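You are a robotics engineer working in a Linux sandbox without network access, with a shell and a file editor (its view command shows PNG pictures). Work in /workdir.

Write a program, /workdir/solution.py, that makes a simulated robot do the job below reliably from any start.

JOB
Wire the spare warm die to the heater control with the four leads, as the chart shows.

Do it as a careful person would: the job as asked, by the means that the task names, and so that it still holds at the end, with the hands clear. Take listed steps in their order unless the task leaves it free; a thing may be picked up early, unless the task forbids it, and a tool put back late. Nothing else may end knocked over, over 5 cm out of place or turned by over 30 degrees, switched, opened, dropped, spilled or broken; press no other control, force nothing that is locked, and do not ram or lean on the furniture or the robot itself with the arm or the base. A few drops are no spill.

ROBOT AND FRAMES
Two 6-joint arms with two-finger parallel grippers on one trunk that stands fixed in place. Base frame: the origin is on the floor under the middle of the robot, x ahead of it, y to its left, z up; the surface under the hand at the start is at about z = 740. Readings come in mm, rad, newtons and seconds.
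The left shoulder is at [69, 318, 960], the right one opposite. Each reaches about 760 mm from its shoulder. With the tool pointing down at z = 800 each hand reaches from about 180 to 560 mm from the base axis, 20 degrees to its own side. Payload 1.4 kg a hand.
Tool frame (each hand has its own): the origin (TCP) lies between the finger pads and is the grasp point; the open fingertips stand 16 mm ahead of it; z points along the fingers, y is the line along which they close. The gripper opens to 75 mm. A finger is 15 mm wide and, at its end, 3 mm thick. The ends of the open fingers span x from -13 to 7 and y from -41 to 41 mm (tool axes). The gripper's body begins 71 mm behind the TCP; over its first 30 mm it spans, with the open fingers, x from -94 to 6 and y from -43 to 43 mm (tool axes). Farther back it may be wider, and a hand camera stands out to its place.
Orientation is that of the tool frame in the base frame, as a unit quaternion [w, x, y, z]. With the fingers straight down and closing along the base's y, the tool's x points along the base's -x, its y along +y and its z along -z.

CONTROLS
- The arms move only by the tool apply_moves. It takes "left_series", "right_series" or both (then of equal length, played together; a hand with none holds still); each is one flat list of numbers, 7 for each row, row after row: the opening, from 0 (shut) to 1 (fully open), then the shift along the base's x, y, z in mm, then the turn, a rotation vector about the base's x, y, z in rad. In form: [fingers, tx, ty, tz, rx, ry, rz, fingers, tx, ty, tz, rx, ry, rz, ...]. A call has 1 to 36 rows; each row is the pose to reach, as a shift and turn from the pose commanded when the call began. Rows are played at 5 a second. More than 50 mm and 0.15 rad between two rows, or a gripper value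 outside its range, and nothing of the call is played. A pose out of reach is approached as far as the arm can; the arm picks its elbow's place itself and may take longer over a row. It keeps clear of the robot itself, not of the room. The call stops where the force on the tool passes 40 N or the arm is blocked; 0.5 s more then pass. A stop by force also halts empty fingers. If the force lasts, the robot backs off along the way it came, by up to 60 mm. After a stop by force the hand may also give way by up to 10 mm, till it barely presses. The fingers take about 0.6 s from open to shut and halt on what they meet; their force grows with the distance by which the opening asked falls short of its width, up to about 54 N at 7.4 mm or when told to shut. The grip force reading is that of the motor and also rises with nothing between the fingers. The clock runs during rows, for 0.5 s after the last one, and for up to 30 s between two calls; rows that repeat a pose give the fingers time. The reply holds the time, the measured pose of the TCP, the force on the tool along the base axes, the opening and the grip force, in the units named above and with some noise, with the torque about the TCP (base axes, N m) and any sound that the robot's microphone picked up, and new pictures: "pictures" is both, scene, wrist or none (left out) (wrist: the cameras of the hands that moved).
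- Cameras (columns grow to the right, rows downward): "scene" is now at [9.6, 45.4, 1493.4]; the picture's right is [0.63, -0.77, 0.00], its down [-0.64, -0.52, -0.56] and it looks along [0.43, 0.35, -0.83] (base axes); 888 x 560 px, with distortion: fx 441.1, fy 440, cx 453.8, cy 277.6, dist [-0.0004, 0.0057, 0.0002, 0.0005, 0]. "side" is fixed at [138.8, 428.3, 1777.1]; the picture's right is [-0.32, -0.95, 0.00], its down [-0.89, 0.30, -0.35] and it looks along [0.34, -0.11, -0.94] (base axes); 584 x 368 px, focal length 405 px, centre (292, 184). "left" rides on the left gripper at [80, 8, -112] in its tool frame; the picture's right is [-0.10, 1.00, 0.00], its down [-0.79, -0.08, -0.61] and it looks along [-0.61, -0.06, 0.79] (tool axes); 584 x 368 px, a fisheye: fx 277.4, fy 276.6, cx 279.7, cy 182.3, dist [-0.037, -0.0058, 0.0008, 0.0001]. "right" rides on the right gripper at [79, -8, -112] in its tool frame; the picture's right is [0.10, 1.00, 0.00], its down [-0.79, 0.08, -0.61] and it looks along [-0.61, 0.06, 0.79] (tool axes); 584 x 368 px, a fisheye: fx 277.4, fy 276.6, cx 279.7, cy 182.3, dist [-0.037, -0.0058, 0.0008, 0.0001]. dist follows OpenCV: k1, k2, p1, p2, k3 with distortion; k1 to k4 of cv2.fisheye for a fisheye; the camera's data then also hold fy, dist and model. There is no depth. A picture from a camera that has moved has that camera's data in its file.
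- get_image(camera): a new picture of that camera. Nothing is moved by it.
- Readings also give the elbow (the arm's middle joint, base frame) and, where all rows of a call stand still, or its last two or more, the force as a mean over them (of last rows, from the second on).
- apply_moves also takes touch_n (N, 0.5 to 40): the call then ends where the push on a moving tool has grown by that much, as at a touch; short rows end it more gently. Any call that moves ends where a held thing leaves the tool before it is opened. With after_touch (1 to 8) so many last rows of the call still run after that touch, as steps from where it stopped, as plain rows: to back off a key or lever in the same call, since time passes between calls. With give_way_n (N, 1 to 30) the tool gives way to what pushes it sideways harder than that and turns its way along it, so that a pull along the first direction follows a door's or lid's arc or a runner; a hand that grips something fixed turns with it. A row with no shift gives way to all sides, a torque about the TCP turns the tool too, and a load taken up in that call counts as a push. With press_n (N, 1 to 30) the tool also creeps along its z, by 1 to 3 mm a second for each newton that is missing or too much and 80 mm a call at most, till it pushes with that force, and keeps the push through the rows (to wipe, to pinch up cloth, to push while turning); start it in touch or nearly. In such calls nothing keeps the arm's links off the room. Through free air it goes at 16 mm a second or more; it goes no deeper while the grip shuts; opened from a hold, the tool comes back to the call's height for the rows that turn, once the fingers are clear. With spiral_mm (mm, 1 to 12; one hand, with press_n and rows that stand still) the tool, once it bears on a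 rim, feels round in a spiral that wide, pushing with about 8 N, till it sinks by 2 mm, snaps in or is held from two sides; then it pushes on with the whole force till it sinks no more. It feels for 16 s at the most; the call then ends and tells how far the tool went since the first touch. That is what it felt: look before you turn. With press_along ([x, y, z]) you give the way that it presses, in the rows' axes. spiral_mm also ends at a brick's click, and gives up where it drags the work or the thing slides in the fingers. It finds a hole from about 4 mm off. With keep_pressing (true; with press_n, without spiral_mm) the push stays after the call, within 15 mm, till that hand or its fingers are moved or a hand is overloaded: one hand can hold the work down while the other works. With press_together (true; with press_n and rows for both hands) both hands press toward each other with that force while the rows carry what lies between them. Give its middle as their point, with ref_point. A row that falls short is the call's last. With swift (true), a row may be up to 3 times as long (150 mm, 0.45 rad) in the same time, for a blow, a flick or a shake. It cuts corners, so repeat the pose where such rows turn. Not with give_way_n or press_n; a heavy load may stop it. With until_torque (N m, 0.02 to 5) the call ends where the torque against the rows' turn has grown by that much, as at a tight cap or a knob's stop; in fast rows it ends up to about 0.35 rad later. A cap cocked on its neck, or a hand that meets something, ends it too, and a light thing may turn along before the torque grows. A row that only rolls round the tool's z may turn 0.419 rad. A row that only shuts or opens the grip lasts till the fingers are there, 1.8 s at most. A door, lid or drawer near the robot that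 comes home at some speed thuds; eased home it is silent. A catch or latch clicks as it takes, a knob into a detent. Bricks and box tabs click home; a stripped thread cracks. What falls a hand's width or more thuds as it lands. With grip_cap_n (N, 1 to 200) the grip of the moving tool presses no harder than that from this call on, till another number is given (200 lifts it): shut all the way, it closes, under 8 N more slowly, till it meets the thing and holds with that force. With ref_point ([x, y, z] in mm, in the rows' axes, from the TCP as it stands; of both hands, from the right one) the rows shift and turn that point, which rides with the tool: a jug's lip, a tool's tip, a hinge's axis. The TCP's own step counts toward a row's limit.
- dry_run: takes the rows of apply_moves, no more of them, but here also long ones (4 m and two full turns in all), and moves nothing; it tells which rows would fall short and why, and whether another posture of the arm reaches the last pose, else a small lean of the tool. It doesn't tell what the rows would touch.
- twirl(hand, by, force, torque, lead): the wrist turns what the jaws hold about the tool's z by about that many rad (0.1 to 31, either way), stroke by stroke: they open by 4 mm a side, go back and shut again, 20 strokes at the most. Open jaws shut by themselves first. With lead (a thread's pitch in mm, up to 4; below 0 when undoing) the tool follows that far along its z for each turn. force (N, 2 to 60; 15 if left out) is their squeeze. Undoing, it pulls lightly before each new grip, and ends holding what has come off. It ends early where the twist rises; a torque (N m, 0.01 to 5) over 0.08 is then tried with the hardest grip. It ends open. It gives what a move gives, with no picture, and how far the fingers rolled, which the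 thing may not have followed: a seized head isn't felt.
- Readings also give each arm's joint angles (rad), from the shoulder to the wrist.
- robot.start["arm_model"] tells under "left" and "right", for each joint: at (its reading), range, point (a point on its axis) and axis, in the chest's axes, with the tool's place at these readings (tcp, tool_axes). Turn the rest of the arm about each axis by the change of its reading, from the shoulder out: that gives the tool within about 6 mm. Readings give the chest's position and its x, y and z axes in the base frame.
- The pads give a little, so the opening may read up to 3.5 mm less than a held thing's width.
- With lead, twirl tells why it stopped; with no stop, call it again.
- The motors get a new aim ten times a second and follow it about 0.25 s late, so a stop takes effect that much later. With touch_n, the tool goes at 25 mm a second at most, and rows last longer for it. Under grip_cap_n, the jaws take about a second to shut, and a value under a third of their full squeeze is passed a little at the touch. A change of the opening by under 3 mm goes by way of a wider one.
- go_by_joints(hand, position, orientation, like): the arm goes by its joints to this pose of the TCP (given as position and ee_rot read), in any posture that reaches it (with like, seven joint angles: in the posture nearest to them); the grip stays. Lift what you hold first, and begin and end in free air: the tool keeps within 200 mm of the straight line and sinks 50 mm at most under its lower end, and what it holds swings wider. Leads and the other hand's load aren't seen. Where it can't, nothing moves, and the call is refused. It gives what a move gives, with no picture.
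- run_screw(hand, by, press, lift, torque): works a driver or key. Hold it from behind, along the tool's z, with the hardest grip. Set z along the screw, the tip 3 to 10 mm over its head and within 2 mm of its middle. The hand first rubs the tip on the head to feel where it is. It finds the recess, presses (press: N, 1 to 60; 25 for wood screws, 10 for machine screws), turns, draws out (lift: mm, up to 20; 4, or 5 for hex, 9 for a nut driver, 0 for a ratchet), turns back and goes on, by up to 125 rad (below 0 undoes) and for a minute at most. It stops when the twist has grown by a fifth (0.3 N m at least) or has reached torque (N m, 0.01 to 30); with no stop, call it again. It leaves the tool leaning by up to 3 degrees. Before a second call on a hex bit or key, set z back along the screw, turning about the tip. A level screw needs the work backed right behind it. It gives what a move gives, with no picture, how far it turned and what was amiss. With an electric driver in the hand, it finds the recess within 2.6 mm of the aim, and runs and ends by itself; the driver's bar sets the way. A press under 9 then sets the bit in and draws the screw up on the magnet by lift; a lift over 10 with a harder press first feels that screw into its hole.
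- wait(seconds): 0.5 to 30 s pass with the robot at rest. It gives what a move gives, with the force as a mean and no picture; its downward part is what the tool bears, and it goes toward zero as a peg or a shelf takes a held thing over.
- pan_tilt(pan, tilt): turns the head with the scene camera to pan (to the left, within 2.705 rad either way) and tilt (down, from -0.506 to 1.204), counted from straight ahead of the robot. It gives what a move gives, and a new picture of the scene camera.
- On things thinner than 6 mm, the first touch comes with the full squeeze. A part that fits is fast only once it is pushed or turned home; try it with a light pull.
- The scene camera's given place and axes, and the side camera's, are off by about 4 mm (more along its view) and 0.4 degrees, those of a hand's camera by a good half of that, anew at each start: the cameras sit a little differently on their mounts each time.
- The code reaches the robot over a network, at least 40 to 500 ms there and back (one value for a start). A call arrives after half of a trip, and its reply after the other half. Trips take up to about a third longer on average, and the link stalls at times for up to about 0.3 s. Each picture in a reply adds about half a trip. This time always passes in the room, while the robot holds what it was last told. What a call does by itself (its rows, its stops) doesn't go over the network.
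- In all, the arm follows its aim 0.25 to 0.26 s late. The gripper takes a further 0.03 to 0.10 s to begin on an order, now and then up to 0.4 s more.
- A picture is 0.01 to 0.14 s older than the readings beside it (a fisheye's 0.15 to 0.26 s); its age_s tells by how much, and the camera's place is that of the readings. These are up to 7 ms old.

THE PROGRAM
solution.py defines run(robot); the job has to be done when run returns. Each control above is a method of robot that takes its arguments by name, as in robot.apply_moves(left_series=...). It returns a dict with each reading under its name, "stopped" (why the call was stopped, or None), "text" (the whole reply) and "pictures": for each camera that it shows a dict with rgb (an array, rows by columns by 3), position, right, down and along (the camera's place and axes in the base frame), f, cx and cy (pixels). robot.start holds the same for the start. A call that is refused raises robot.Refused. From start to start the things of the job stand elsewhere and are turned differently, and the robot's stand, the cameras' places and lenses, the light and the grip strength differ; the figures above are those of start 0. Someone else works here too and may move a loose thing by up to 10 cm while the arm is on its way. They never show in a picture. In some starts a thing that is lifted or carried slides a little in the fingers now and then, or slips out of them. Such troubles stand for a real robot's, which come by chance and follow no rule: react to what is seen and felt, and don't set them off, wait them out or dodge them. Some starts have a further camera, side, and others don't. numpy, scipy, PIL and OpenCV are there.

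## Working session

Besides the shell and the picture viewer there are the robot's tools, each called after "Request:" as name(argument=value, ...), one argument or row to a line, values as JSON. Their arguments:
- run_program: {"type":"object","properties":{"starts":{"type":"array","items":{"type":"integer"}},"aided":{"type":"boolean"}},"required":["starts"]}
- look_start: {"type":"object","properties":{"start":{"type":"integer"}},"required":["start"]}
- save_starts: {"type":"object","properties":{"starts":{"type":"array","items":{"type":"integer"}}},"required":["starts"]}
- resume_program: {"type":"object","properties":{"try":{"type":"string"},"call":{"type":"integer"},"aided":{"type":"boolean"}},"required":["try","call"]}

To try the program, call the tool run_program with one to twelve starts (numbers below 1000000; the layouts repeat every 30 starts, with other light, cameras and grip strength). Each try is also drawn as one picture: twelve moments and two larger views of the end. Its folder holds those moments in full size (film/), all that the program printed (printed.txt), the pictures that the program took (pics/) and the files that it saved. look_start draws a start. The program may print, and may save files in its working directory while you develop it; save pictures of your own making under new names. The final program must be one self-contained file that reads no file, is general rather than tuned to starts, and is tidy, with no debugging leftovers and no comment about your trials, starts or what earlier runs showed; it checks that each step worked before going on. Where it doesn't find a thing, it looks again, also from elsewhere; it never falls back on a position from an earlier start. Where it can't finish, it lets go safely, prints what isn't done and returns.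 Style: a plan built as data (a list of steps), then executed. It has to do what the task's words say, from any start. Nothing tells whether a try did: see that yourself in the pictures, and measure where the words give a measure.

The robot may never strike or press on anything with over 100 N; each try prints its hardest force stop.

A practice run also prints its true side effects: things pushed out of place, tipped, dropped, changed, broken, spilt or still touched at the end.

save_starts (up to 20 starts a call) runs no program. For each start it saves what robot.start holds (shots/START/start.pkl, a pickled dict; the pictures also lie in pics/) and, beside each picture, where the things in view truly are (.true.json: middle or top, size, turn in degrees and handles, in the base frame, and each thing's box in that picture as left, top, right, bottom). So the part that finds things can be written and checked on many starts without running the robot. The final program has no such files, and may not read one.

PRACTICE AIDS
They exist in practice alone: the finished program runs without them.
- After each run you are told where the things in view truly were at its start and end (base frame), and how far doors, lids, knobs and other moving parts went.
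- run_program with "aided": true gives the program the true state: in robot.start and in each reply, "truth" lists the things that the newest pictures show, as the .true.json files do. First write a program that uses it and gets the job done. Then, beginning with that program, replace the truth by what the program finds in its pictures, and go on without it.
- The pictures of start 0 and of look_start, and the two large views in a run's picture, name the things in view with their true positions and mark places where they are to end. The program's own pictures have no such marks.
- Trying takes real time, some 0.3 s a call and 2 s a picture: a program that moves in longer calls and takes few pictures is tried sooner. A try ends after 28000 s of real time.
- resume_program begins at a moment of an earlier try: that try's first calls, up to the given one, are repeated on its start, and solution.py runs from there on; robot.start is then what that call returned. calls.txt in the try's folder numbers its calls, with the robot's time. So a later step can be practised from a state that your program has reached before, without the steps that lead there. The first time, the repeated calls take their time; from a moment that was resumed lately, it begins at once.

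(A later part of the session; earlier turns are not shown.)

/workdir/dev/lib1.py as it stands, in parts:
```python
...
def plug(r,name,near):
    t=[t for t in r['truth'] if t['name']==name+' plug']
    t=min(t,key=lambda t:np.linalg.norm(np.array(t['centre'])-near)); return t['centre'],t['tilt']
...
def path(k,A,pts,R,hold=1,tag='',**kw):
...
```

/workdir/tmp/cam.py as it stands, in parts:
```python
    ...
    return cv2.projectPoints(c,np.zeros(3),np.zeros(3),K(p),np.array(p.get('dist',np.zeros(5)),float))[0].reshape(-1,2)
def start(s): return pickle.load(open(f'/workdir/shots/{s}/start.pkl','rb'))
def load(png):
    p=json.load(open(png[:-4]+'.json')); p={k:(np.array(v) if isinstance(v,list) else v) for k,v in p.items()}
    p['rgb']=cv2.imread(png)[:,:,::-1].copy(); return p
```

View /workdir/tmp/a.png

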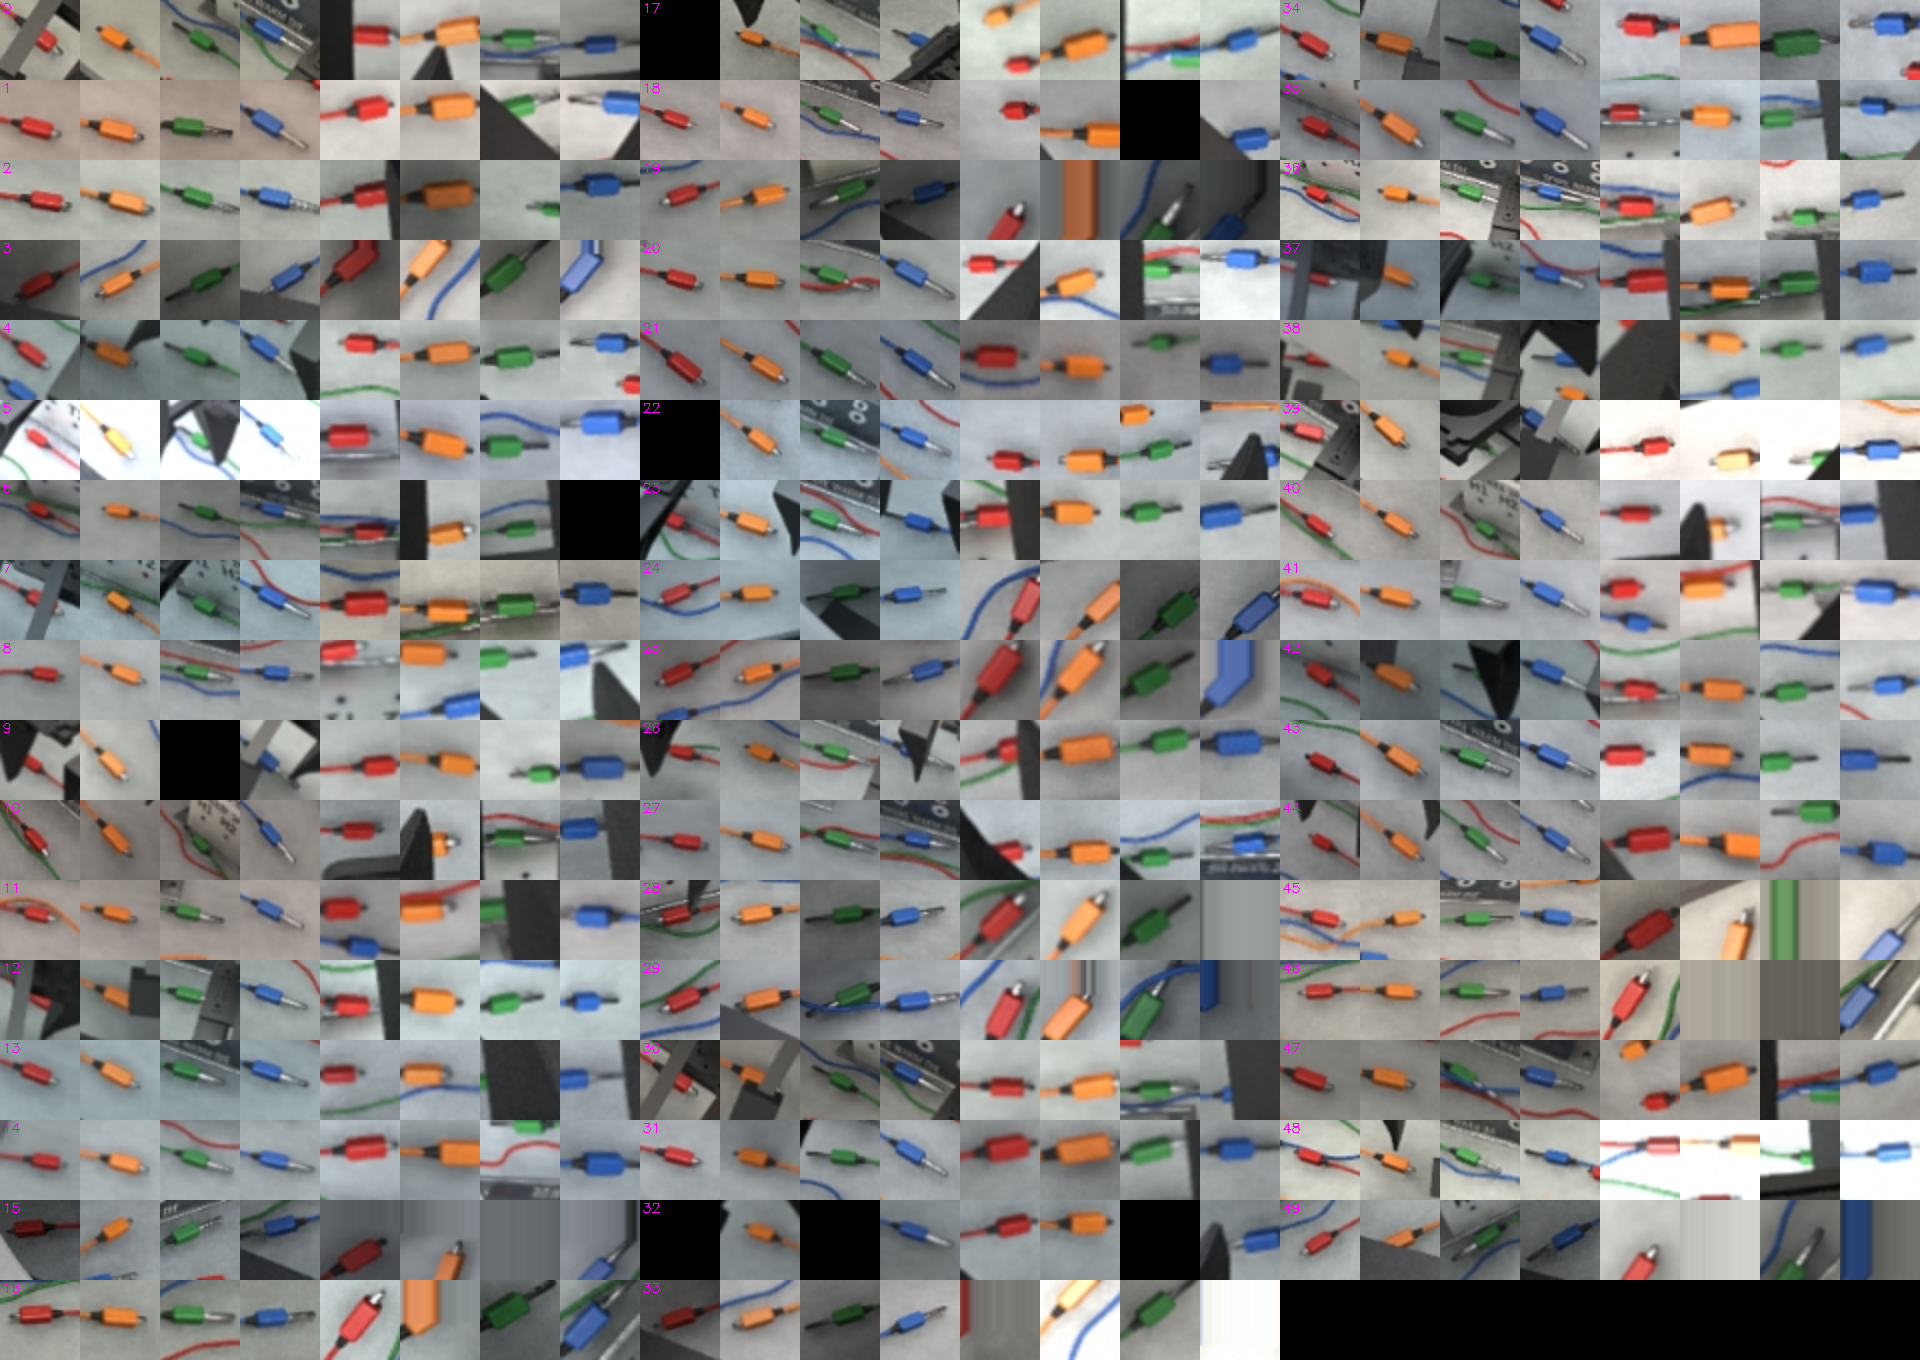

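```bash
cd /workdir; mkdir -p src; cat > src/a_core.py <<'E'
"""Wire the spare warm die to the heater control with four leads, as the chart shows.

Lengths are in mm, poses are 4 x 4 matrices. The rig's frame lies on the bench midway between
the two box fronts, x into the boxes, y to the left. A plug's frame lies in the middle of its
body, x along the pin.
"""
import itertools

import cv2
import numpy as np
from scipy.optimize import least_squares

BENCH = 740.0
X, Y, Z = np.eye(3)
DEG = np.pi / 180

# The parts.
SOCKETS = {"H1": 191.0, "H2": 142.7, "T1": 94.4, "T2": 46.1, "A": -46.1, "B": -94.4, "C": -142.7, "D": -191.0}
SOCKET_HEIGHT = 45.0
BODY = np.array([14.0, 7.0, 7.0])
ROUNDING = 2.0
BOOT = 12.0
PIN = {"red": 10.0, "orange": 10.0, "green": 30.0, "blue": 30.0}
HUES = {"red": (-28, 13), "orange": (15, 68), "green": (85, 165), "blue": (188, 252)}


# ---------------------------------------------------------------- geometry

def turn(vector):
    return cv2.Rodrigues(np.asarray(vector, float))[0]


def turn_vector(rotation):
    return cv2.Rodrigues(np.ascontiguousarray(rotation[:3, :3]))[0].ravel()


def pose(place=(0, 0, 0), rotation=np.eye(3)):
    out = np.eye(4)
    out[:3, :3], out[:3, 3] = rotation, place
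    return out


def flat_pose(x, y, z, yaw):
    return pose((x, y, z), turn(Z * yaw))


def small_pose(step):
    return pose(step[:3], turn(step[3:6]))


def inverse(frame):
    return pose(-frame[:3, :3].T @ frame[:3, 3], frame[:3, :3].T)


def carry(frame, points):
    return np.asarray(points, float) @ frame[:3, :3].T + frame[:3, 3]


def shifted(frame, shift):
    return pose(frame[:3, 3] + shift, frame[:3, :3])


def yaw_of(frame):
    return np.arctan2(frame[1, 0], frame[0, 0])


def wrap(angle):
    return (angle + np.pi) % (2 * np.pi) - np.pi


def ramp(value, low, high):
    return np.clip((value - low) / (high - low), 0, 1)


def blur(image, sigma):
    return cv2.GaussianBlur(image, (0, 0), sigma)


def sample(image, pixels):
    pixels = np.asarray(pixels, np.float32)
    return cv2.remap(image, pixels[..., 0], pixels[..., 1], cv2.INTER_LINEAR)


def robust_fit(residuals, spread):
    """Parameters that minimise residuals (in sigmas), held near zero by their prior spread."""
    spread = np.asarray(spread, float)

    def cost(scaled):
        r = residuals(scaled * spread)
        return np.r_[np.sign(r) * np.sqrt(4 * np.log1p(r * r / 4)), scaled]

    return least_squares(cost, np.zeros(len(spread)), method="lm", xtol=1e-5, ftol=1e-5).x * spread


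class View:
    """A picture with its lens and the best known pose of its camera."""

    def __init__(self, picture):
        self.rgb = picture["rgb"]
        self.focal = np.array([picture["f"], picture.get("fy", picture["f"])])
        self.centre = np.array([picture["cx"], picture["cy"]])
        self.dist = np.array(picture.get("dist", np.zeros(5)), float)
        self.fisheye = picture.get("model") == "fisheye"
        axes = np.column_stack([picture[key] for key in ("right", "down", "along")])
        self.pose = pose(picture["position"], turn(turn_vector(axes)))
        self.grey = self.rgb.astype(np.float32).mean(axis=2)
        self._colour = None

    def project(self, points, camera=None):
        local = carry(inverse(self.pose if camera is None else camera), points)
        k = self.dist
        if self.fisheye:
            radius = np.maximum(np.hypot(local[..., 0], local[..., 1]), 1e-9)
            angle = np.minimum(np.arctan2(radius, local[..., 2]), 1.7)
            a2 = angle * angle
            plane = local[..., :2] * (angle * (1 + a2 * (k[0] + a2 * (k[1] + a2 * (k[2] + a2 * k[3])))) / radius)[..., None]
        else:
            x, y = (np.clip(local[..., i] / np.maximum(local[..., 2], 1), -2, 2) for i in (0, 1))
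            r2 = x * x + y * y
            gain = 1 + r2 * (k[0] + r2 * (k[1] + r2 * k[4]))
            plane = np.stack([x * gain + 2 * k[2] * x * y + k[3] * (r2 + 2 * x * x),
                              y * gain + 2 * k[3] * x * y + k[2] * (r2 + 2 * y * y)], axis=-1)
        return plane * self.focal + self.centre

    def colour(self):
        """Hue, chroma and brightness, with the colour cast taken out."""
        if self._colour is None:
            rgb = blur(self.rgb.astype(np.float32), 0.5)
            top, low = rgb.max(axis=2), rgb.min(axis=2)
            neutral = (top > 70) & (top < 245) & (top - low < 0.27 * top)
            cast = np.median(rgb[neutral] / top[neutral][:, None], axis=0) if neutral.sum() > 200 else np.ones(3)
            rgb = np.minimum(rgb * (cast.max() / cast), 255).astype(np.float32)
            a = rgb[..., 0] - (rgb[..., 1] + rgb[..., 2]) / 2
            b = (rgb[..., 1] - rgb[..., 2]) * 0.866
            self._colour = np.arctan2(b, a) / DEG, np.hypot(a, b), rgb.max(axis=2)
        return self._colour

    def tint(self, colour):
        """Chroma where the hue is that of this lead, else zero."""
        hue, chroma, _ = self.colour()
        low, high = HUES[colour]
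        off = np.abs((hue - (low + high) / 2 + 180) % 360 - 180)
        return (chroma * ramp((high - low) / 2 - off, -2, 3)).astype(np.float32)

    def paint(self, colour):
        """How surely (0 to 1) each pixel shows this lead."""
        tint = self.tint(colour)
        return ramp(tint / (np.minimum(self.colour()[2], 170) + 18), 0.13, 0.36).astype(np.float32)


E
cat > src/b_fronts.py <<'E'
# ---------------------------------------------------------------- the box fronts

# Letters as strokes about their middle, at the size of the socket labels.
GLYPHS = {
    "H": [[(-5.3, -7.1), (-5.3, 7.1)], [(5.3, -7.1), (5.3, 7.1)], [(-5.3, 0.2), (5.3, 0.2)]],
    "T": [[(-6, 7), (6, 7)], [(0, 7), (0, -7.1)]],
    "1": [[(-4.6, 4.2), (0, 7.1), (0.4, -7.1)], [(-4.5, -7.1), (4.8, -7.1)]],
    "2": [[(-4.4, 4.5), (-3, 6.5), (-0.3, 7.2), (2.4, 6.3), (3.6, 3.9), (2.5, 1.2), (-3, -3.8), (-4.5, -6.9), (4.2, -6.9)]],
    "A": [[(-6.6, -7.1), (-0.8, 7.1), (0.6, 7.1), (6.4, -7.1)], [(-4.3, -2.9), (4.3, -2.9)]],
    "B": [[(-5.9, 0.3), (1.5, 0.3), (4.2, 1.4), (5.3, 3.9), (4.5, 6.1), (2, 7.1), (-5.9, 7.1), (-5.9, -7.2), (2, -7.2),
           (5, -6.1), (6.2, -3.3), (4.9, -0.8), (1.5, 0.3)]],
    "C": [[(6.1, 4.1), (4, 6.5), (0.5, 7.3), (-3.5, 6.1), (-5.7, 3.1), (-6.2, 0), (-5.7, -3.3), (-3.5, -6.4), (0.5, -7.5),
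           (4, -6.7), (6.4, -4.2)]],
    "D": [[(-6, -7.2), (-6, 7.1), (0, 7.1), (3.8, 5.7), (5.9, 2.9), (6.4, 0), (5.8, -3.3), (3.6, -6.1), (0, -7.2), (-6, -7.2)]],
}
LABEL_HEIGHT = SOCKET_HEIGHT + 23.1
FINE = 2  # pixels per mm in straightened pictures


def letters(text):
    """Each letter of a label with its place to the right of the label's middle."""
    return zip(text, (0,) if len(text) == 1 else (-6.85, 9.0))


def grid(half_width, half_height, scale):
    """Offsets to the right and upward of the pixels of a patch."""
    nx, ny = round(half_width * scale), round(half_height * scale)
    return np.meshgrid(np.arange(-nx, nx + 1) / scale, np.arange(ny, -ny - 1, -1) / scale)


def ink(text, right, up):
    distance = np.full(right.shape, np.inf)
    for letter, offset in letters(text):
        for stroke in GLYPHS[letter]:
            for (ax, ay), (bx, by) in zip(stroke, stroke[1:]):
                dx, dy, px, py = bx - ax, by - ay, right - offset - ax, up - ay
                along = np.clip((px * dx + py * dy) / (dx * dx + dy * dy), 0, 1)
                distance = np.minimum(distance, np.hypot(px - along * dx, py - along * dy))
    return ramp(distance, 1.8, 1.2)


def front_marks():
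    """The landmarks on the fronts: their places in the rig's frame and their looks."""
    marks = []

    def add(y, z, look):
        marks.append((np.array([0, y, z]), blur(look.astype(np.float32), 0.7 * FINE)))

    for name, y in SOCKETS.items():
        on_die = len(name) == 1
        radius = np.hypot(*grid(*((12.5, 12.5) if on_die else (8, 8)), FINE))
        add(y, SOCKET_HEIGHT, ramp(radius, 3.5, 4) - (0.75 * ramp(radius, 10.2, 10.7) if on_die else 0))
        for letter, offset in letters(name):
            look = ink(letter, *grid(11 if on_die else 7.5, 10.5, FINE))
            add(y - offset, LABEL_HEIGHT, look if on_die else -look)
    right, up = grid(8, 9.5, FINE)
    for side, y in ((1, SOCKETS["T2"] + 29.8), (-1, SOCKETS["T2"] - 22.2)):
        add(y, SOCKET_HEIGHT + 43.4, -ramp(side * right, -0.25, 0.25) * ramp(np.abs(up), 7.25, 6.75))
    return marks


MARKS = front_marks()


def mark_scores(view, camera, rig, reach):
    """For each landmark, how well it matches at each shift within reach of its expected place."""
    scores = []
    for place, look in MARKS:
        right, up = grid(look.shape[1] // 2 / FINE + reach, look.shape[0] // 2 / FINE + reach, FINE)
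        pixels = view.project(carry(rig, place - right[..., None] * Y + up[..., None] * Z), camera)
        scores.append(np.nan_to_num(cv2.matchTemplate(sample(view.grey, pixels), look, cv2.TM_CCOEFF_NORMED)))
    return scores


def peak(score):
    """The best value of a score map and its offset from the middle in pixels (right, up); None on the rim."""
    row, col = np.unravel_index(score.argmax(), score.shape)
    if row in (0, score.shape[0] - 1) or col in (0, score.shape[1] - 1):
        return 0.0, None
    fine = [(line[0] - line[2]) / (2 * (line[0] - 2 * line[1] + line[2]) - 1e-9)
            for line in (score[row, col - 1:col + 2], score[row - 1:row + 2, col])]
    return score[row, col], np.array([col + fine[0] - score.shape[1] // 2, score.shape[0] // 2 - row - fine[1]])


def match_fronts(view, rig, pivot, spread, reach):
    """The camera's pose fitted to the landmarks, and the matches (points, pixels); None if too few.

    The pose may differ from view.pose by a shift and a turn about pivot, of about spread (mm, rad).
    """
    about = pose(pivot)

    def camera_at(step):
        return about @ small_pose(step) @ inverse(about) @ view.pose

    camera = view.pose
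    if reach > 5:
        best = 0
        for roll in (0, -3 * DEG, 3 * DEG):
            trial = camera_at(np.r_[0, 0, 0, rig[:3, 0] * roll])
            votes = sum(cv2.dilate(ramp(score, 0.55, 0.9), np.ones((9, 9))) for score in mark_scores(view, trial, rig, reach))
            value, offset = peak(blur(votes, 3))
            if value > best:
                best, camera = value, shifted(trial, rig[:3, :3] @ (Y * offset[0] - Z * offset[1]) / FINE)
    start = np.r_[carry(camera @ inverse(view.pose), pivot) - pivot, turn_vector(camera @ inverse(view.pose))]
    for window, slack in ((5, 2.0), (4, 0.7), (2.5, 0.3)):
        points, pixels = [], []
        for (place, _), score in zip(MARKS, mark_scores(view, camera, rig, window)):
            value, offset = peak(score)
            if value > 0.72:
                points.append(carry(rig, place))
                pixels.append(view.project(carry(rig, place - (Y * offset[0] - Z * offset[1]) / FINE), camera))
        if len(points) < 4:
            return None
        points, pixels = np.array(points), np.array(pixels)
        start = robust_fit(lambda step: (view.project(points, camera_at(step)) - pixels).ravel() / slack, np.repeat(spread, 3), start)
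        camera = camera_at(start)
    good = np.linalg.norm(view.project(points, camera) - pixels, axis=1) < 0.9
    return (camera, points[good], pixels[good]) if good.sum() >= 4 else None


E
python3 - <<'E'
s=open('/workdir/src/a_core.py').read()
s=s.replace('def robust_fit(residuals, spread):','def robust_fit(residuals, spread, start=0.0):').replace('least_squares(cost, np.zeros(len(spread)), method="lm", xtol=1e-5, ftol=1e-5).x * spread','least_squares(cost, start / spread, method="lm", xtol=1e-5, ftol=1e-5).x * spread')
open('/workdir/src/a_core.py','w').write(s)
E
cat > src/c_plugs.py <<'E'
# ---------------------------------------------------------------- plugs

CORNERS = np.array(list(itertools.product((-1, 1), repeat=3))) * (BODY - ROUNDING)


def outline_edges(view, tint, plug, reach):
    """Points round the plug's outline: place in the plug, outward normal, pixel of the colour's edge."""
    corners = view.project(carry(plug, CORNERS))
    scale = view.focal[0] / np.linalg.norm(plug[:3, 3] - view.pose[:3, 3])
    hull = cv2.convexHull(corners.astype(np.float32), returnPoints=False).ravel()
    boot = view.project(carry(plug, np.outer(-BODY[0] - np.linspace(0, BOOT + 12, 12), X)))
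    steps = np.arange(-reach - 2.5, reach + 2.51, 0.5)
    found = []
    for a, b in zip(hull, np.roll(hull, -1)):
        side = corners[b] - corners[a]
        length = np.linalg.norm(side)
        normal = np.array([side[1], -side[0]]) / max(length, 1e-6)
        normal *= np.sign(normal @ (corners[a] - corners.mean(axis=0)))
        count = int(length / 2)
        for share in (np.arange(count) + 0.5) / max(count, 1):
            rim = corners[a] + share * side + normal * ROUNDING * scale
            if np.linalg.norm(boot - rim, axis=1).min() < 4.2 * scale:
                continue
            line = sample(tint, (rim + steps[:, None] * normal)[None])[0]
            inside, outside = line[:-10], line[10:]
            fall = (line[3:-7] - line[7:-3]) * (outside < 0.5 * inside) * (inside > 8)
            best = np.argmax(fall * np.exp(-0.5 * (steps[5:-5] / reach) ** 2))
            if fall[best] > 3:
                slope = np.maximum(-np.diff(line[best + 1:best + 10]), 0) ** 2
                edge = slope @ (steps[best + 1:best + 9] + 0.25) / slope.sum()
                found.append((CORNERS[a] + share * (CORNERS[b] - CORNERS[a]), normal, rim + edge * normal))
            else:
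                found.append(None)
    seen = [item for item in found if item]
    return [np.array(column) for column in zip(*seen)], len(found)


def fit_plug(view, colour, guess, spread, reaches=(5, 3, 2, 1.5)):
    """The plug's pose fitted to its outline, and the share of the outline that agrees.

    spread tells how far guess may be off: along and about the plug's own axes.
    """
    tint, step, share = view.tint(colour), np.zeros(6), 0.0
    for reach in reaches:
        edges, total = outline_edges(view, tint, guess @ small_pose(step), reach)
        if not edges or len(edges[0]) < 6:
            return guess, 0.0
        places, normals, pixels = edges

        def misses(change):
            points = carry(guess @ small_pose(change), places)
            rounding = ROUNDING * view.focal[0] / np.linalg.norm(points - view.pose[:3, 3], axis=1)
            return ((pixels - view.project(points)) * normals).sum(axis=1) - rounding

        step = robust_fit(lambda change: misses(change) / (0.35 * reach), spread, step)
        share = (np.abs(misses(step)) < 1.0).sum() / total
    return guess @ small_pose(step), share


E
cat > dev/tools.py <<'E'
import glob, json, pickle, sys, os
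import numpy as np, cv2
np.set_printoptions(precision=2, suppress=True, linewidth=170)
def lib(*parts):
    fs=sorted(glob.glob('/workdir/src/*.py'))
    if parts: fs=[f for f in fs if os.path.basename(f)[0] in parts]
    src=''.join(open(f).read() for f in fs); open('/workdir/tmp/sol_lib.py','w').write(src)
    sys.path.insert(0,'/workdir/tmp'); import sol_lib; return sol_lib
def start(s): return pickle.load(open(f'/workdir/shots/{s}/start.pkl','rb'))
def truth_of(s):
    th={}
    for f in glob.glob(f'/workdir/shots/{s}/pics/*.true.json'):
        for t in json.load(open(f))['things']: th[(t['name'],tuple(t['centre']))]=t
    return list(th.values())
def true_plugs(S,things):
    """colour -> list of body poses (flat), from the truth"""
    out={}
    for c in S.PIN:
        lead=[t for t in things if t['name']==c+' lead']; out[c]=[]
        for t in things:
            if t['name']==c+' plug' and lead:
                p=np.array(t['centre']); e=np.array(lead[0]['corners']); e=e[np.argmin(np.linalg.norm(e-p,axis=1))]
                d=p-e; d[2]=0; d/=np.linalg.norm(d)+1e-9; p=p+d*(1 if S.PIN[c]==10 else -9)
                out[c].append(S.flat_pose(*p,np.arctan2(d[1],d[0])))
    return out
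def draw_plug(S,im,view,plug,colour,k=1,off=(0,0),c=(0,255,255)):
    import itertools
    P=S.carry(plug,np.array(list(itertools.product((-1,1),repeat=3)))*S.BODY); uv=(view.project(P)-off+.5)*k-.5
    for i in range(8):
        for b in (1,2,4):
            if i&b==0: cv2.line(im,tuple((uv[i]*16).astype(int)),tuple((uv[i|b]*16).astype(int)),c,1,cv2.LINE_AA,4)
    uv=(view.project(S.carry(plug,[[14,0,0],[14+S.PIN[colour],0,0],[-14,0,0],[-26,0,0]]))-off+.5)*k-.5
    for a in (0,2): cv2.line(im,tuple((uv[a]*16).astype(int)),tuple((uv[a+1]*16).astype(int)),(255,0,255),1,cv2.LINE_AA,4)
def crop_plug(S,view,plug,colour,r=40,k=4,more=()):
    u,v=view.project(plug[:3,3]).round().astype(int)
    im=cv2.getRectSubPix(view.rgb,(2*r+1,2*r+1),(float(u),float(v)))[:,:,::-1]; im=cv2.resize(im,None,fx=k,fy=k,interpolation=cv2.INTER_CUBIC)
    draw_plug(S,im,view,plug,colour,k,(u-r,v-r))
    for m in more: draw_plug(S,im,view,m,colour,k,(u-r,v-r),(255,255,255))
    return im[::-1,::-1].copy() if view.fisheye else im
def sheet(ims,cols,name='/workdir/tmp/a.png'):
    ims=list(ims)
    while len(ims)%cols: ims.append(ims[0]*0)
    cv2.imwrite(name,np.vstack([np.hstack(ims[i:i+cols]) for i in range(0,len(ims),cols)]))
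def label(im,t,y=14): cv2.putText(im,t,(3,y),0,.45,(0,255,255),1,cv2.LINE_AA); return im
E
cat > tmp/t1.py <<'E'
import sys; sys.path.insert(0,'/workdir/dev')
from tools import *
import time
S=lib('a','b','c')
rig=S.flat_pose(540.2,329.15,740,0.0009)
for f in ('005','007'):
  for tag,side,p,R,r in pickle.load(open(f'/workdir/runs/{f}_start13/log.pkl','rb')):
    if 'left' not in r['pictures']: continue
    v=S.View(r['pictures']['left']); tcp=np.array(r['left_position']); t=time.time()
    m=S.match_fronts(v,rig,tcp,(8,4*S.DEG),18)
    if m is None: print(tag,None); continue
    E=m[0]@S.inverse(v.pose)
    print(tag,len(m[1]),'rms %.2f'%np.sqrt(((v.project(m[1],m[0])-m[2])**2).mean()),S.carry(E,tcp)-tcp,S.turn_vector(E)/S.DEG,'%.2fs'%(time.time()-t))
E
python3 tmp/t1.py
```

```text
v 14 rms 0.11 [-4.16 -0.42  3.69] [-0.67 -1.45  2.85] 0.13s
v 14 rms 0.17 [-4.89 -0.27  4.06] [-1.16 -1.78  2.77] 0.12s
v 14 rms 0.13 [-3.3  -2.06  4.16] [-1.21 -1.36  2.41] 0.12s
v 15 rms 0.12 [-3.87 -0.7   4.67] [-1.31 -1.32  2.47] 0.12s
v 18 rms 0.15 [-3.29 -0.65  4.92] [-1.09 -1.23  2.59] 0.12s
v 17 rms 0.21 [-4.3  -0.54  5.06] [-1.38 -1.47  2.41] 0.12s
v 16 rms 0.13 [-4.32 -2.12  5.03] [-1.33 -1.73  2.32] 0.12s
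v 18 rms 0.18 [-4.84 -1.04  4.98] [-1.5  -1.6   2.29] 0.12s
v 14 rms 0.08 [-3.09 -2.49  3.84] [-0.66 -1.77  2.42] 0.12s
v 18 rms 0.10 [-3.93 -1.31  6.08] [-1.24 -0.96  2.31] 0.13s
v 12 rms 0.19 [-2.64 -1.09  2.96] [-0.07 -1.63  2.73] 0.13s
v 20 rms 0.13 [-0.17 -0.41  3.18] [ 0.37 -1.81  2.75] 0.13s
side 11 rms 0.20 [-1.9  -0.52  3.  ] [-0.3  -1.86  2.88] 0.12s
low 6 rms 0.09 [ 1.02 -3.55  2.8 ] [ 0.15 -3.34  2.  ] 0.13s
up 6 rms 0.07 [ 0.53 -3.17  2.98] [ 0.18 -3.17  1.91] 0.12s
shut 6 rms 0.06 [ 0.72 -3.46  3.01] [ 0.18 -3.07  1.93] 0.13s
lift 7 rms 0.17 [ 1.   -3.16  1.83] [ 0.16 -3.51  2.18] 0.13s
turn 16 rms 0.11 [-3.88 -2.01  3.53] [-1.26 -1.2   2.43] 0.13s
pre 15 rms 0.13 [-5.47 -0.41  3.01] [-1.36 -1.22  2.65] 0.13s
servo 14 rms 0.13 [-4.58 -0.18  3.79] [-1.29 -1.24  2.7 ] 0.15s
servo 14 rms 0.13 [-4.21 -0.04  3.72] [-1.32 -1.29  2.68] 0.15s
servo 14 rms 0.13 [-4.26 -0.04  3.75] [-1.31 -1.26  2.7 ] 0.14s
servo 14 rms 0.13 [-4.2  -0.02  3.69] [-1.33 -1.33  2.68] 0.14s
spiral 14 rms 0.15 [-5.61  0.4   4.67] [-0.92 -0.94  3.16] 0.15s
rest 14 rms 0.15 [-5.71  0.43  4.7 ] [-0.92 -0.91  3.17] 0.14s
open 15 rms 0.17 [-5.5   0.59  3.99] [-0.84 -0.99  3.14] 0.15s
away 15 rms 0.17 [-5.22  0.9   2.26] [-1.02 -1.26  2.95] 0.14s
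```

```bash
cd /workdir && ls -la . src dev tmp runs && cat src/a_core.py
```

```text
.:
total 44
drwxr-xr-x  9 agent agent 4096 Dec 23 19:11 .
drwxr-xr-x 22 root  root  4096 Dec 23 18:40 ..
drwxr-xr-x  2 agent agent 4096 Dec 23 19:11 dev
drwxr-xr-x  2 agent agent 4096 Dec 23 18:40 pics
drwxr-xr-x 10 agent agent 4096 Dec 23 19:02 runs
drwxr-xr-x 52 agent agent 4096 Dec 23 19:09 shots
-rw-r--r--  1 agent agent 4920 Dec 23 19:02 solution.py
drwxr-xr-x  2 agent agent 4096 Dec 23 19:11 src
drwxr-xr-x  3 agent agent 4096 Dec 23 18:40 start0
drwxr-xr-x  2 agent agent 4096 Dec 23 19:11 tmp

dev:
total 40
drwxr-xr-x 2 agent agent 4096 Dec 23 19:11 .
drwxr-xr-x 9 agent agent 4096 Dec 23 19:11 ..
-rw-r--r-- 1 agent agent  955 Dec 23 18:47 e1.py
-rw-r--r-- 1 agent agent  963 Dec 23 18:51 e2.py
-rw-r--r-- 1 agent agent 1411 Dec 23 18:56 e3.py
-rw-r--r-- 1 agent agent  714 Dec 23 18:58 e4.py
-rw-r--r-- 1 agent agent 1483 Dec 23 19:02 e5.py
-rw-r--r-- 1 agent agent 1502 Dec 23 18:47 lib0.py
-rw-r--r-- 1 agent agent 1935 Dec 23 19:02 lib1.py
-rw-r--r-- 1 agent agent 2556 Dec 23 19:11 tools.py

runs:
total 40
drwxr-xr-x 10 agent agent 4096 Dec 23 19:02 .
drwxr-xr-x  9 agent agent 4096 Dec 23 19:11 ..
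drwxr-xr-x  3 agent agent 4096 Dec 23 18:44 002_start1
drwxr-xr-x  4 agent agent 4096 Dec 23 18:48 004_start2
drwxr-xr-x  4 agent agent 4096 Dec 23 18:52 005_start13
drwxr-xr-x  4 agent agent 4096 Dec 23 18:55 006_start13
drwxr-xr-x  4 agent agent 4096 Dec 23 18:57 007_start13
drwxr-xr-x  4 agent agent 4096 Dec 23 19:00 008_start13
drwxr-xr-x  4 agent agent 4096 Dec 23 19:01 009_start13
drwxr-xr-x  4 agent agent 4096 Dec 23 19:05 010_start13

src:
total 28
drwxr-xr-x 2 agent agent 4096 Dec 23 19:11 .
drwxr-xr-x 9 agent agent 4096 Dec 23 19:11 ..
-rw-r--r-- 1 agent agent 5317 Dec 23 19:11 a_core.py
-rw-r--r-- 1 agent agent 5948 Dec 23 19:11 b_fronts.py
-rw-r--r-- 1 agent agent 2953 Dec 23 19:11 c_plugs.py

tmp:
total 40344
drwxr-xr-x 2 agent agent     4096 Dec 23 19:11 .
drwxr-xr-x 9 agent agent     4096 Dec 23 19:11 ..
-rw-r--r-- 1 agent agent  2993836 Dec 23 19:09 a.png
-rw-r--r-- 1 agent agent  7742650 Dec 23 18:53 ba1.pkl
-rw-r--r-- 1 agent agent     4224 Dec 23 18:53 ba1.py
-rw-r--r-- 1 agent agent     1252 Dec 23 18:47 cam.py
-rw-r--r-- 1 agent agent      855 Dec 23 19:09 col.py
-rw-r--r-- 1 agent agent      545 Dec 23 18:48 grid.py
-rw-r--r-- 1 agent agent     2025 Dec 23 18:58 kin.py
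-rw-r--r-- 1 agent agent 17920490 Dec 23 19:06 labels.pkl
-rw-r--r-- 1 agent agent      570 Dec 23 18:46 lst.py
-rw-r--r-- 1 agent agent  2534717 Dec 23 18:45 m0.png
-rw-r--r-- 1 agent agent  2422489 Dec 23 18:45 m1.png
-rw-r--r-- 1 agent agent  2663585 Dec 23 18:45 m2.png
-rw-r--r-- 1 agent agent  2561407 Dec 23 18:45 m3.png
-rw-r--r-- 1 agent agent  2386997 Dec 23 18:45 m4.png
-rw-r--r-- 1 agent agent      325 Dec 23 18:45 mont.py
-rw-r--r-- 1 agent agent      477 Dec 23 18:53 rect.py
-rw-r--r-- 1 agent agent      877 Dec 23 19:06 rect2.py
-rw-r--r-- 1 agent agent    14218 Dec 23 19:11 sol_lib.py
-rw-r--r-- 1 agent agent      649 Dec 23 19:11 t1.py
"""Wire the spare warm die to the heater control with four leads, as the chart shows.

Lengths are in mm, poses are 4 x 4 matrices. The rig's frame lies on the bench midway between
the two box fronts, x into the boxes, y to the left. A plug's frame lies in the middle of its
body, x along the pin.
"""
import itertools

import cv2
import numpy as np
from scipy.optimize import least_squares

BENCH = 740.0
X, Y, Z = np.eye(3)
DEG = np.pi / 180

# The parts.
SOCKETS = {"H1": 191.0, "H2": 142.7, "T1": 94.4, "T2": 46.1, "A": -46.1, "B": -94.4, "C": -142.7, "D": -191.0}
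SOCKET_HEIGHT = 45.0
BODY = np.array([14.0, 7.0, 7.0])
ROUNDING = 2.0
BOOT = 12.0
PIN = {"red": 10.0, "orange": 10.0, "green": 30.0, "blue": 30.0}
HUES = {"red": (-28, 13), "orange": (15, 68), "green": (85, 165), "blue": (188, 252)}


# ---------------------------------------------------------------- geometry

def turn(vector):
    return cv2.Rodrigues(np.asarray(vector, float))[0]


def turn_vector(rotation):
    return cv2.Rodrigues(np.ascontiguousarray(rotation[:3, :3]))[0].ravel()


def pose(place=(0, 0, 0), rotation=np.eye(3)):
    out = np.eye(4)
    out[:3, :3], out[:3, 3] = rotation, place
    return out


def flat_pose(x, y, z, yaw):
    return pose((x, y, z), turn(Z * yaw))


def small_pose(step):
    return pose(step[:3], turn(step[3:6]))


def inverse(frame):
    return pose(-frame[:3, :3].T @ frame[:3, 3], frame[:3, :3].T)


def carry(frame, points):
    return np.asarray(points, float) @ frame[:3, :3].T + frame[:3, 3]


def shifted(frame, shift):
    return pose(frame[:3, 3] + shift, frame[:3, :3])


def yaw_of(frame):
    return np.arctan2(frame[1, 0], frame[0, 0])


def wrap(angle):
    return (angle + np.pi) % (2 * np.pi) - np.pi


def ramp(value, low, high):
    return np.clip((value - low) / (high - low), 0, 1)


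def blur(image, sigma):
    return cv2.GaussianBlur(image, (0, 0), sigma)


def sample(image, pixels):
    pixels = np.asarray(pixels, np.float32)
    return cv2.remap(image, pixels[..., 0], pixels[..., 1], cv2.INTER_LINEAR)


def robust_fit(residuals, spread, start=0.0):
    """Parameters that minimise residuals (in sigmas), held near zero by their prior spread."""
    spread = np.asarray(spread, float)

    def cost(scaled):
        r = residuals(scaled * spread)
        return np.r_[np.sign(r) * np.sqrt(4 * np.log1p(r * r / 4)), scaled]

    return least_squares(cost, start / spread, method="lm", xtol=1e-5, ftol=1e-5).x * spread


class View:
    """A picture with its lens and the best known pose of its camera."""

    def __init__(self, picture):
        self.rgb = picture["rgb"]
        self.focal = np.array([picture["f"], picture.get("fy", picture["f"])])
        self.centre = np.array([picture["cx"], picture["cy"]])
        self.dist = np.array(picture.get("dist", np.zeros(5)), float)
        self.fisheye = picture.get("model") == "fisheye"
        axes = np.column_stack([picture[key] for key in ("right", "down", "along")])
        self.pose = pose(picture["position"], turn(turn_vector(axes)))
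        self.grey = self.rgb.astype(np.float32).mean(axis=2)
        self._colour = None

    def project(self, points, camera=None):
        local = carry(inverse(self.pose if camera is None else camera), points)
        k = self.dist
        if self.fisheye:
            radius = np.maximum(np.hypot(local[..., 0], local[..., 1]), 1e-9)
            angle = np.minimum(np.arctan2(radius, local[..., 2]), 1.7)
            a2 = angle * angle
            plane = local[..., :2] * (angle * (1 + a2 * (k[0] + a2 * (k[1] + a2 * (k[2] + a2 * k[3])))) / radius)[..., None]
        else:
            x, y = (np.clip(local[..., i] / np.maximum(local[..., 2], 1), -2, 2) for i in (0, 1))
            r2 = x * x + y * y
            gain = 1 + r2 * (k[0] + r2 * (k[1] + r2 * k[4]))
            plane = np.stack([x * gain + 2 * k[2] * x * y + k[3] * (r2 + 2 * x * x),
                              y * gain + 2 * k[3] * x * y + k[2] * (r2 + 2 * y * y)], axis=-1)
        return plane * self.focal + self.centre

    def colour(self):
        """Hue, chroma and brightness, with the colour cast taken out."""
        if self._colour is None:
            rgb = blur(self.rgb.astype(np.float32), 0.5)
            top, low = rgb.max(axis=2), rgb.min(axis=2)
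            neutral = (top > 70) & (top < 245) & (top - low < 0.27 * top)
            cast = np.median(rgb[neutral] / top[neutral][:, None], axis=0) if neutral.sum() > 200 else np.ones(3)
            rgb = np.minimum(rgb * (cast.max() / cast), 255).astype(np.float32)
            a = rgb[..., 0] - (rgb[..., 1] + rgb[..., 2]) / 2
            b = (rgb[..., 1] - rgb[..., 2]) * 0.866
            self._colour = np.arctan2(b, a) / DEG, np.hypot(a, b), rgb.max(axis=2)
        return self._colour

    def tint(self, colour):
        """Chroma where the hue is that of this lead, else zero."""
        hue, chroma, _ = self.colour()
        low, high = HUES[colour]
        off = np.abs((hue - (low + high) / 2 + 180) % 360 - 180)
        return (chroma * ramp((high - low) / 2 - off, -2, 3)).astype(np.float32)

    def paint(self, colour):
        """How surely (0 to 1) each pixel shows this lead."""
        tint = self.tint(colour)
        return ramp(tint / (np.minimum(self.colour()[2], 170) + 18), 0.13, 0.36).astype(np.float32)
```

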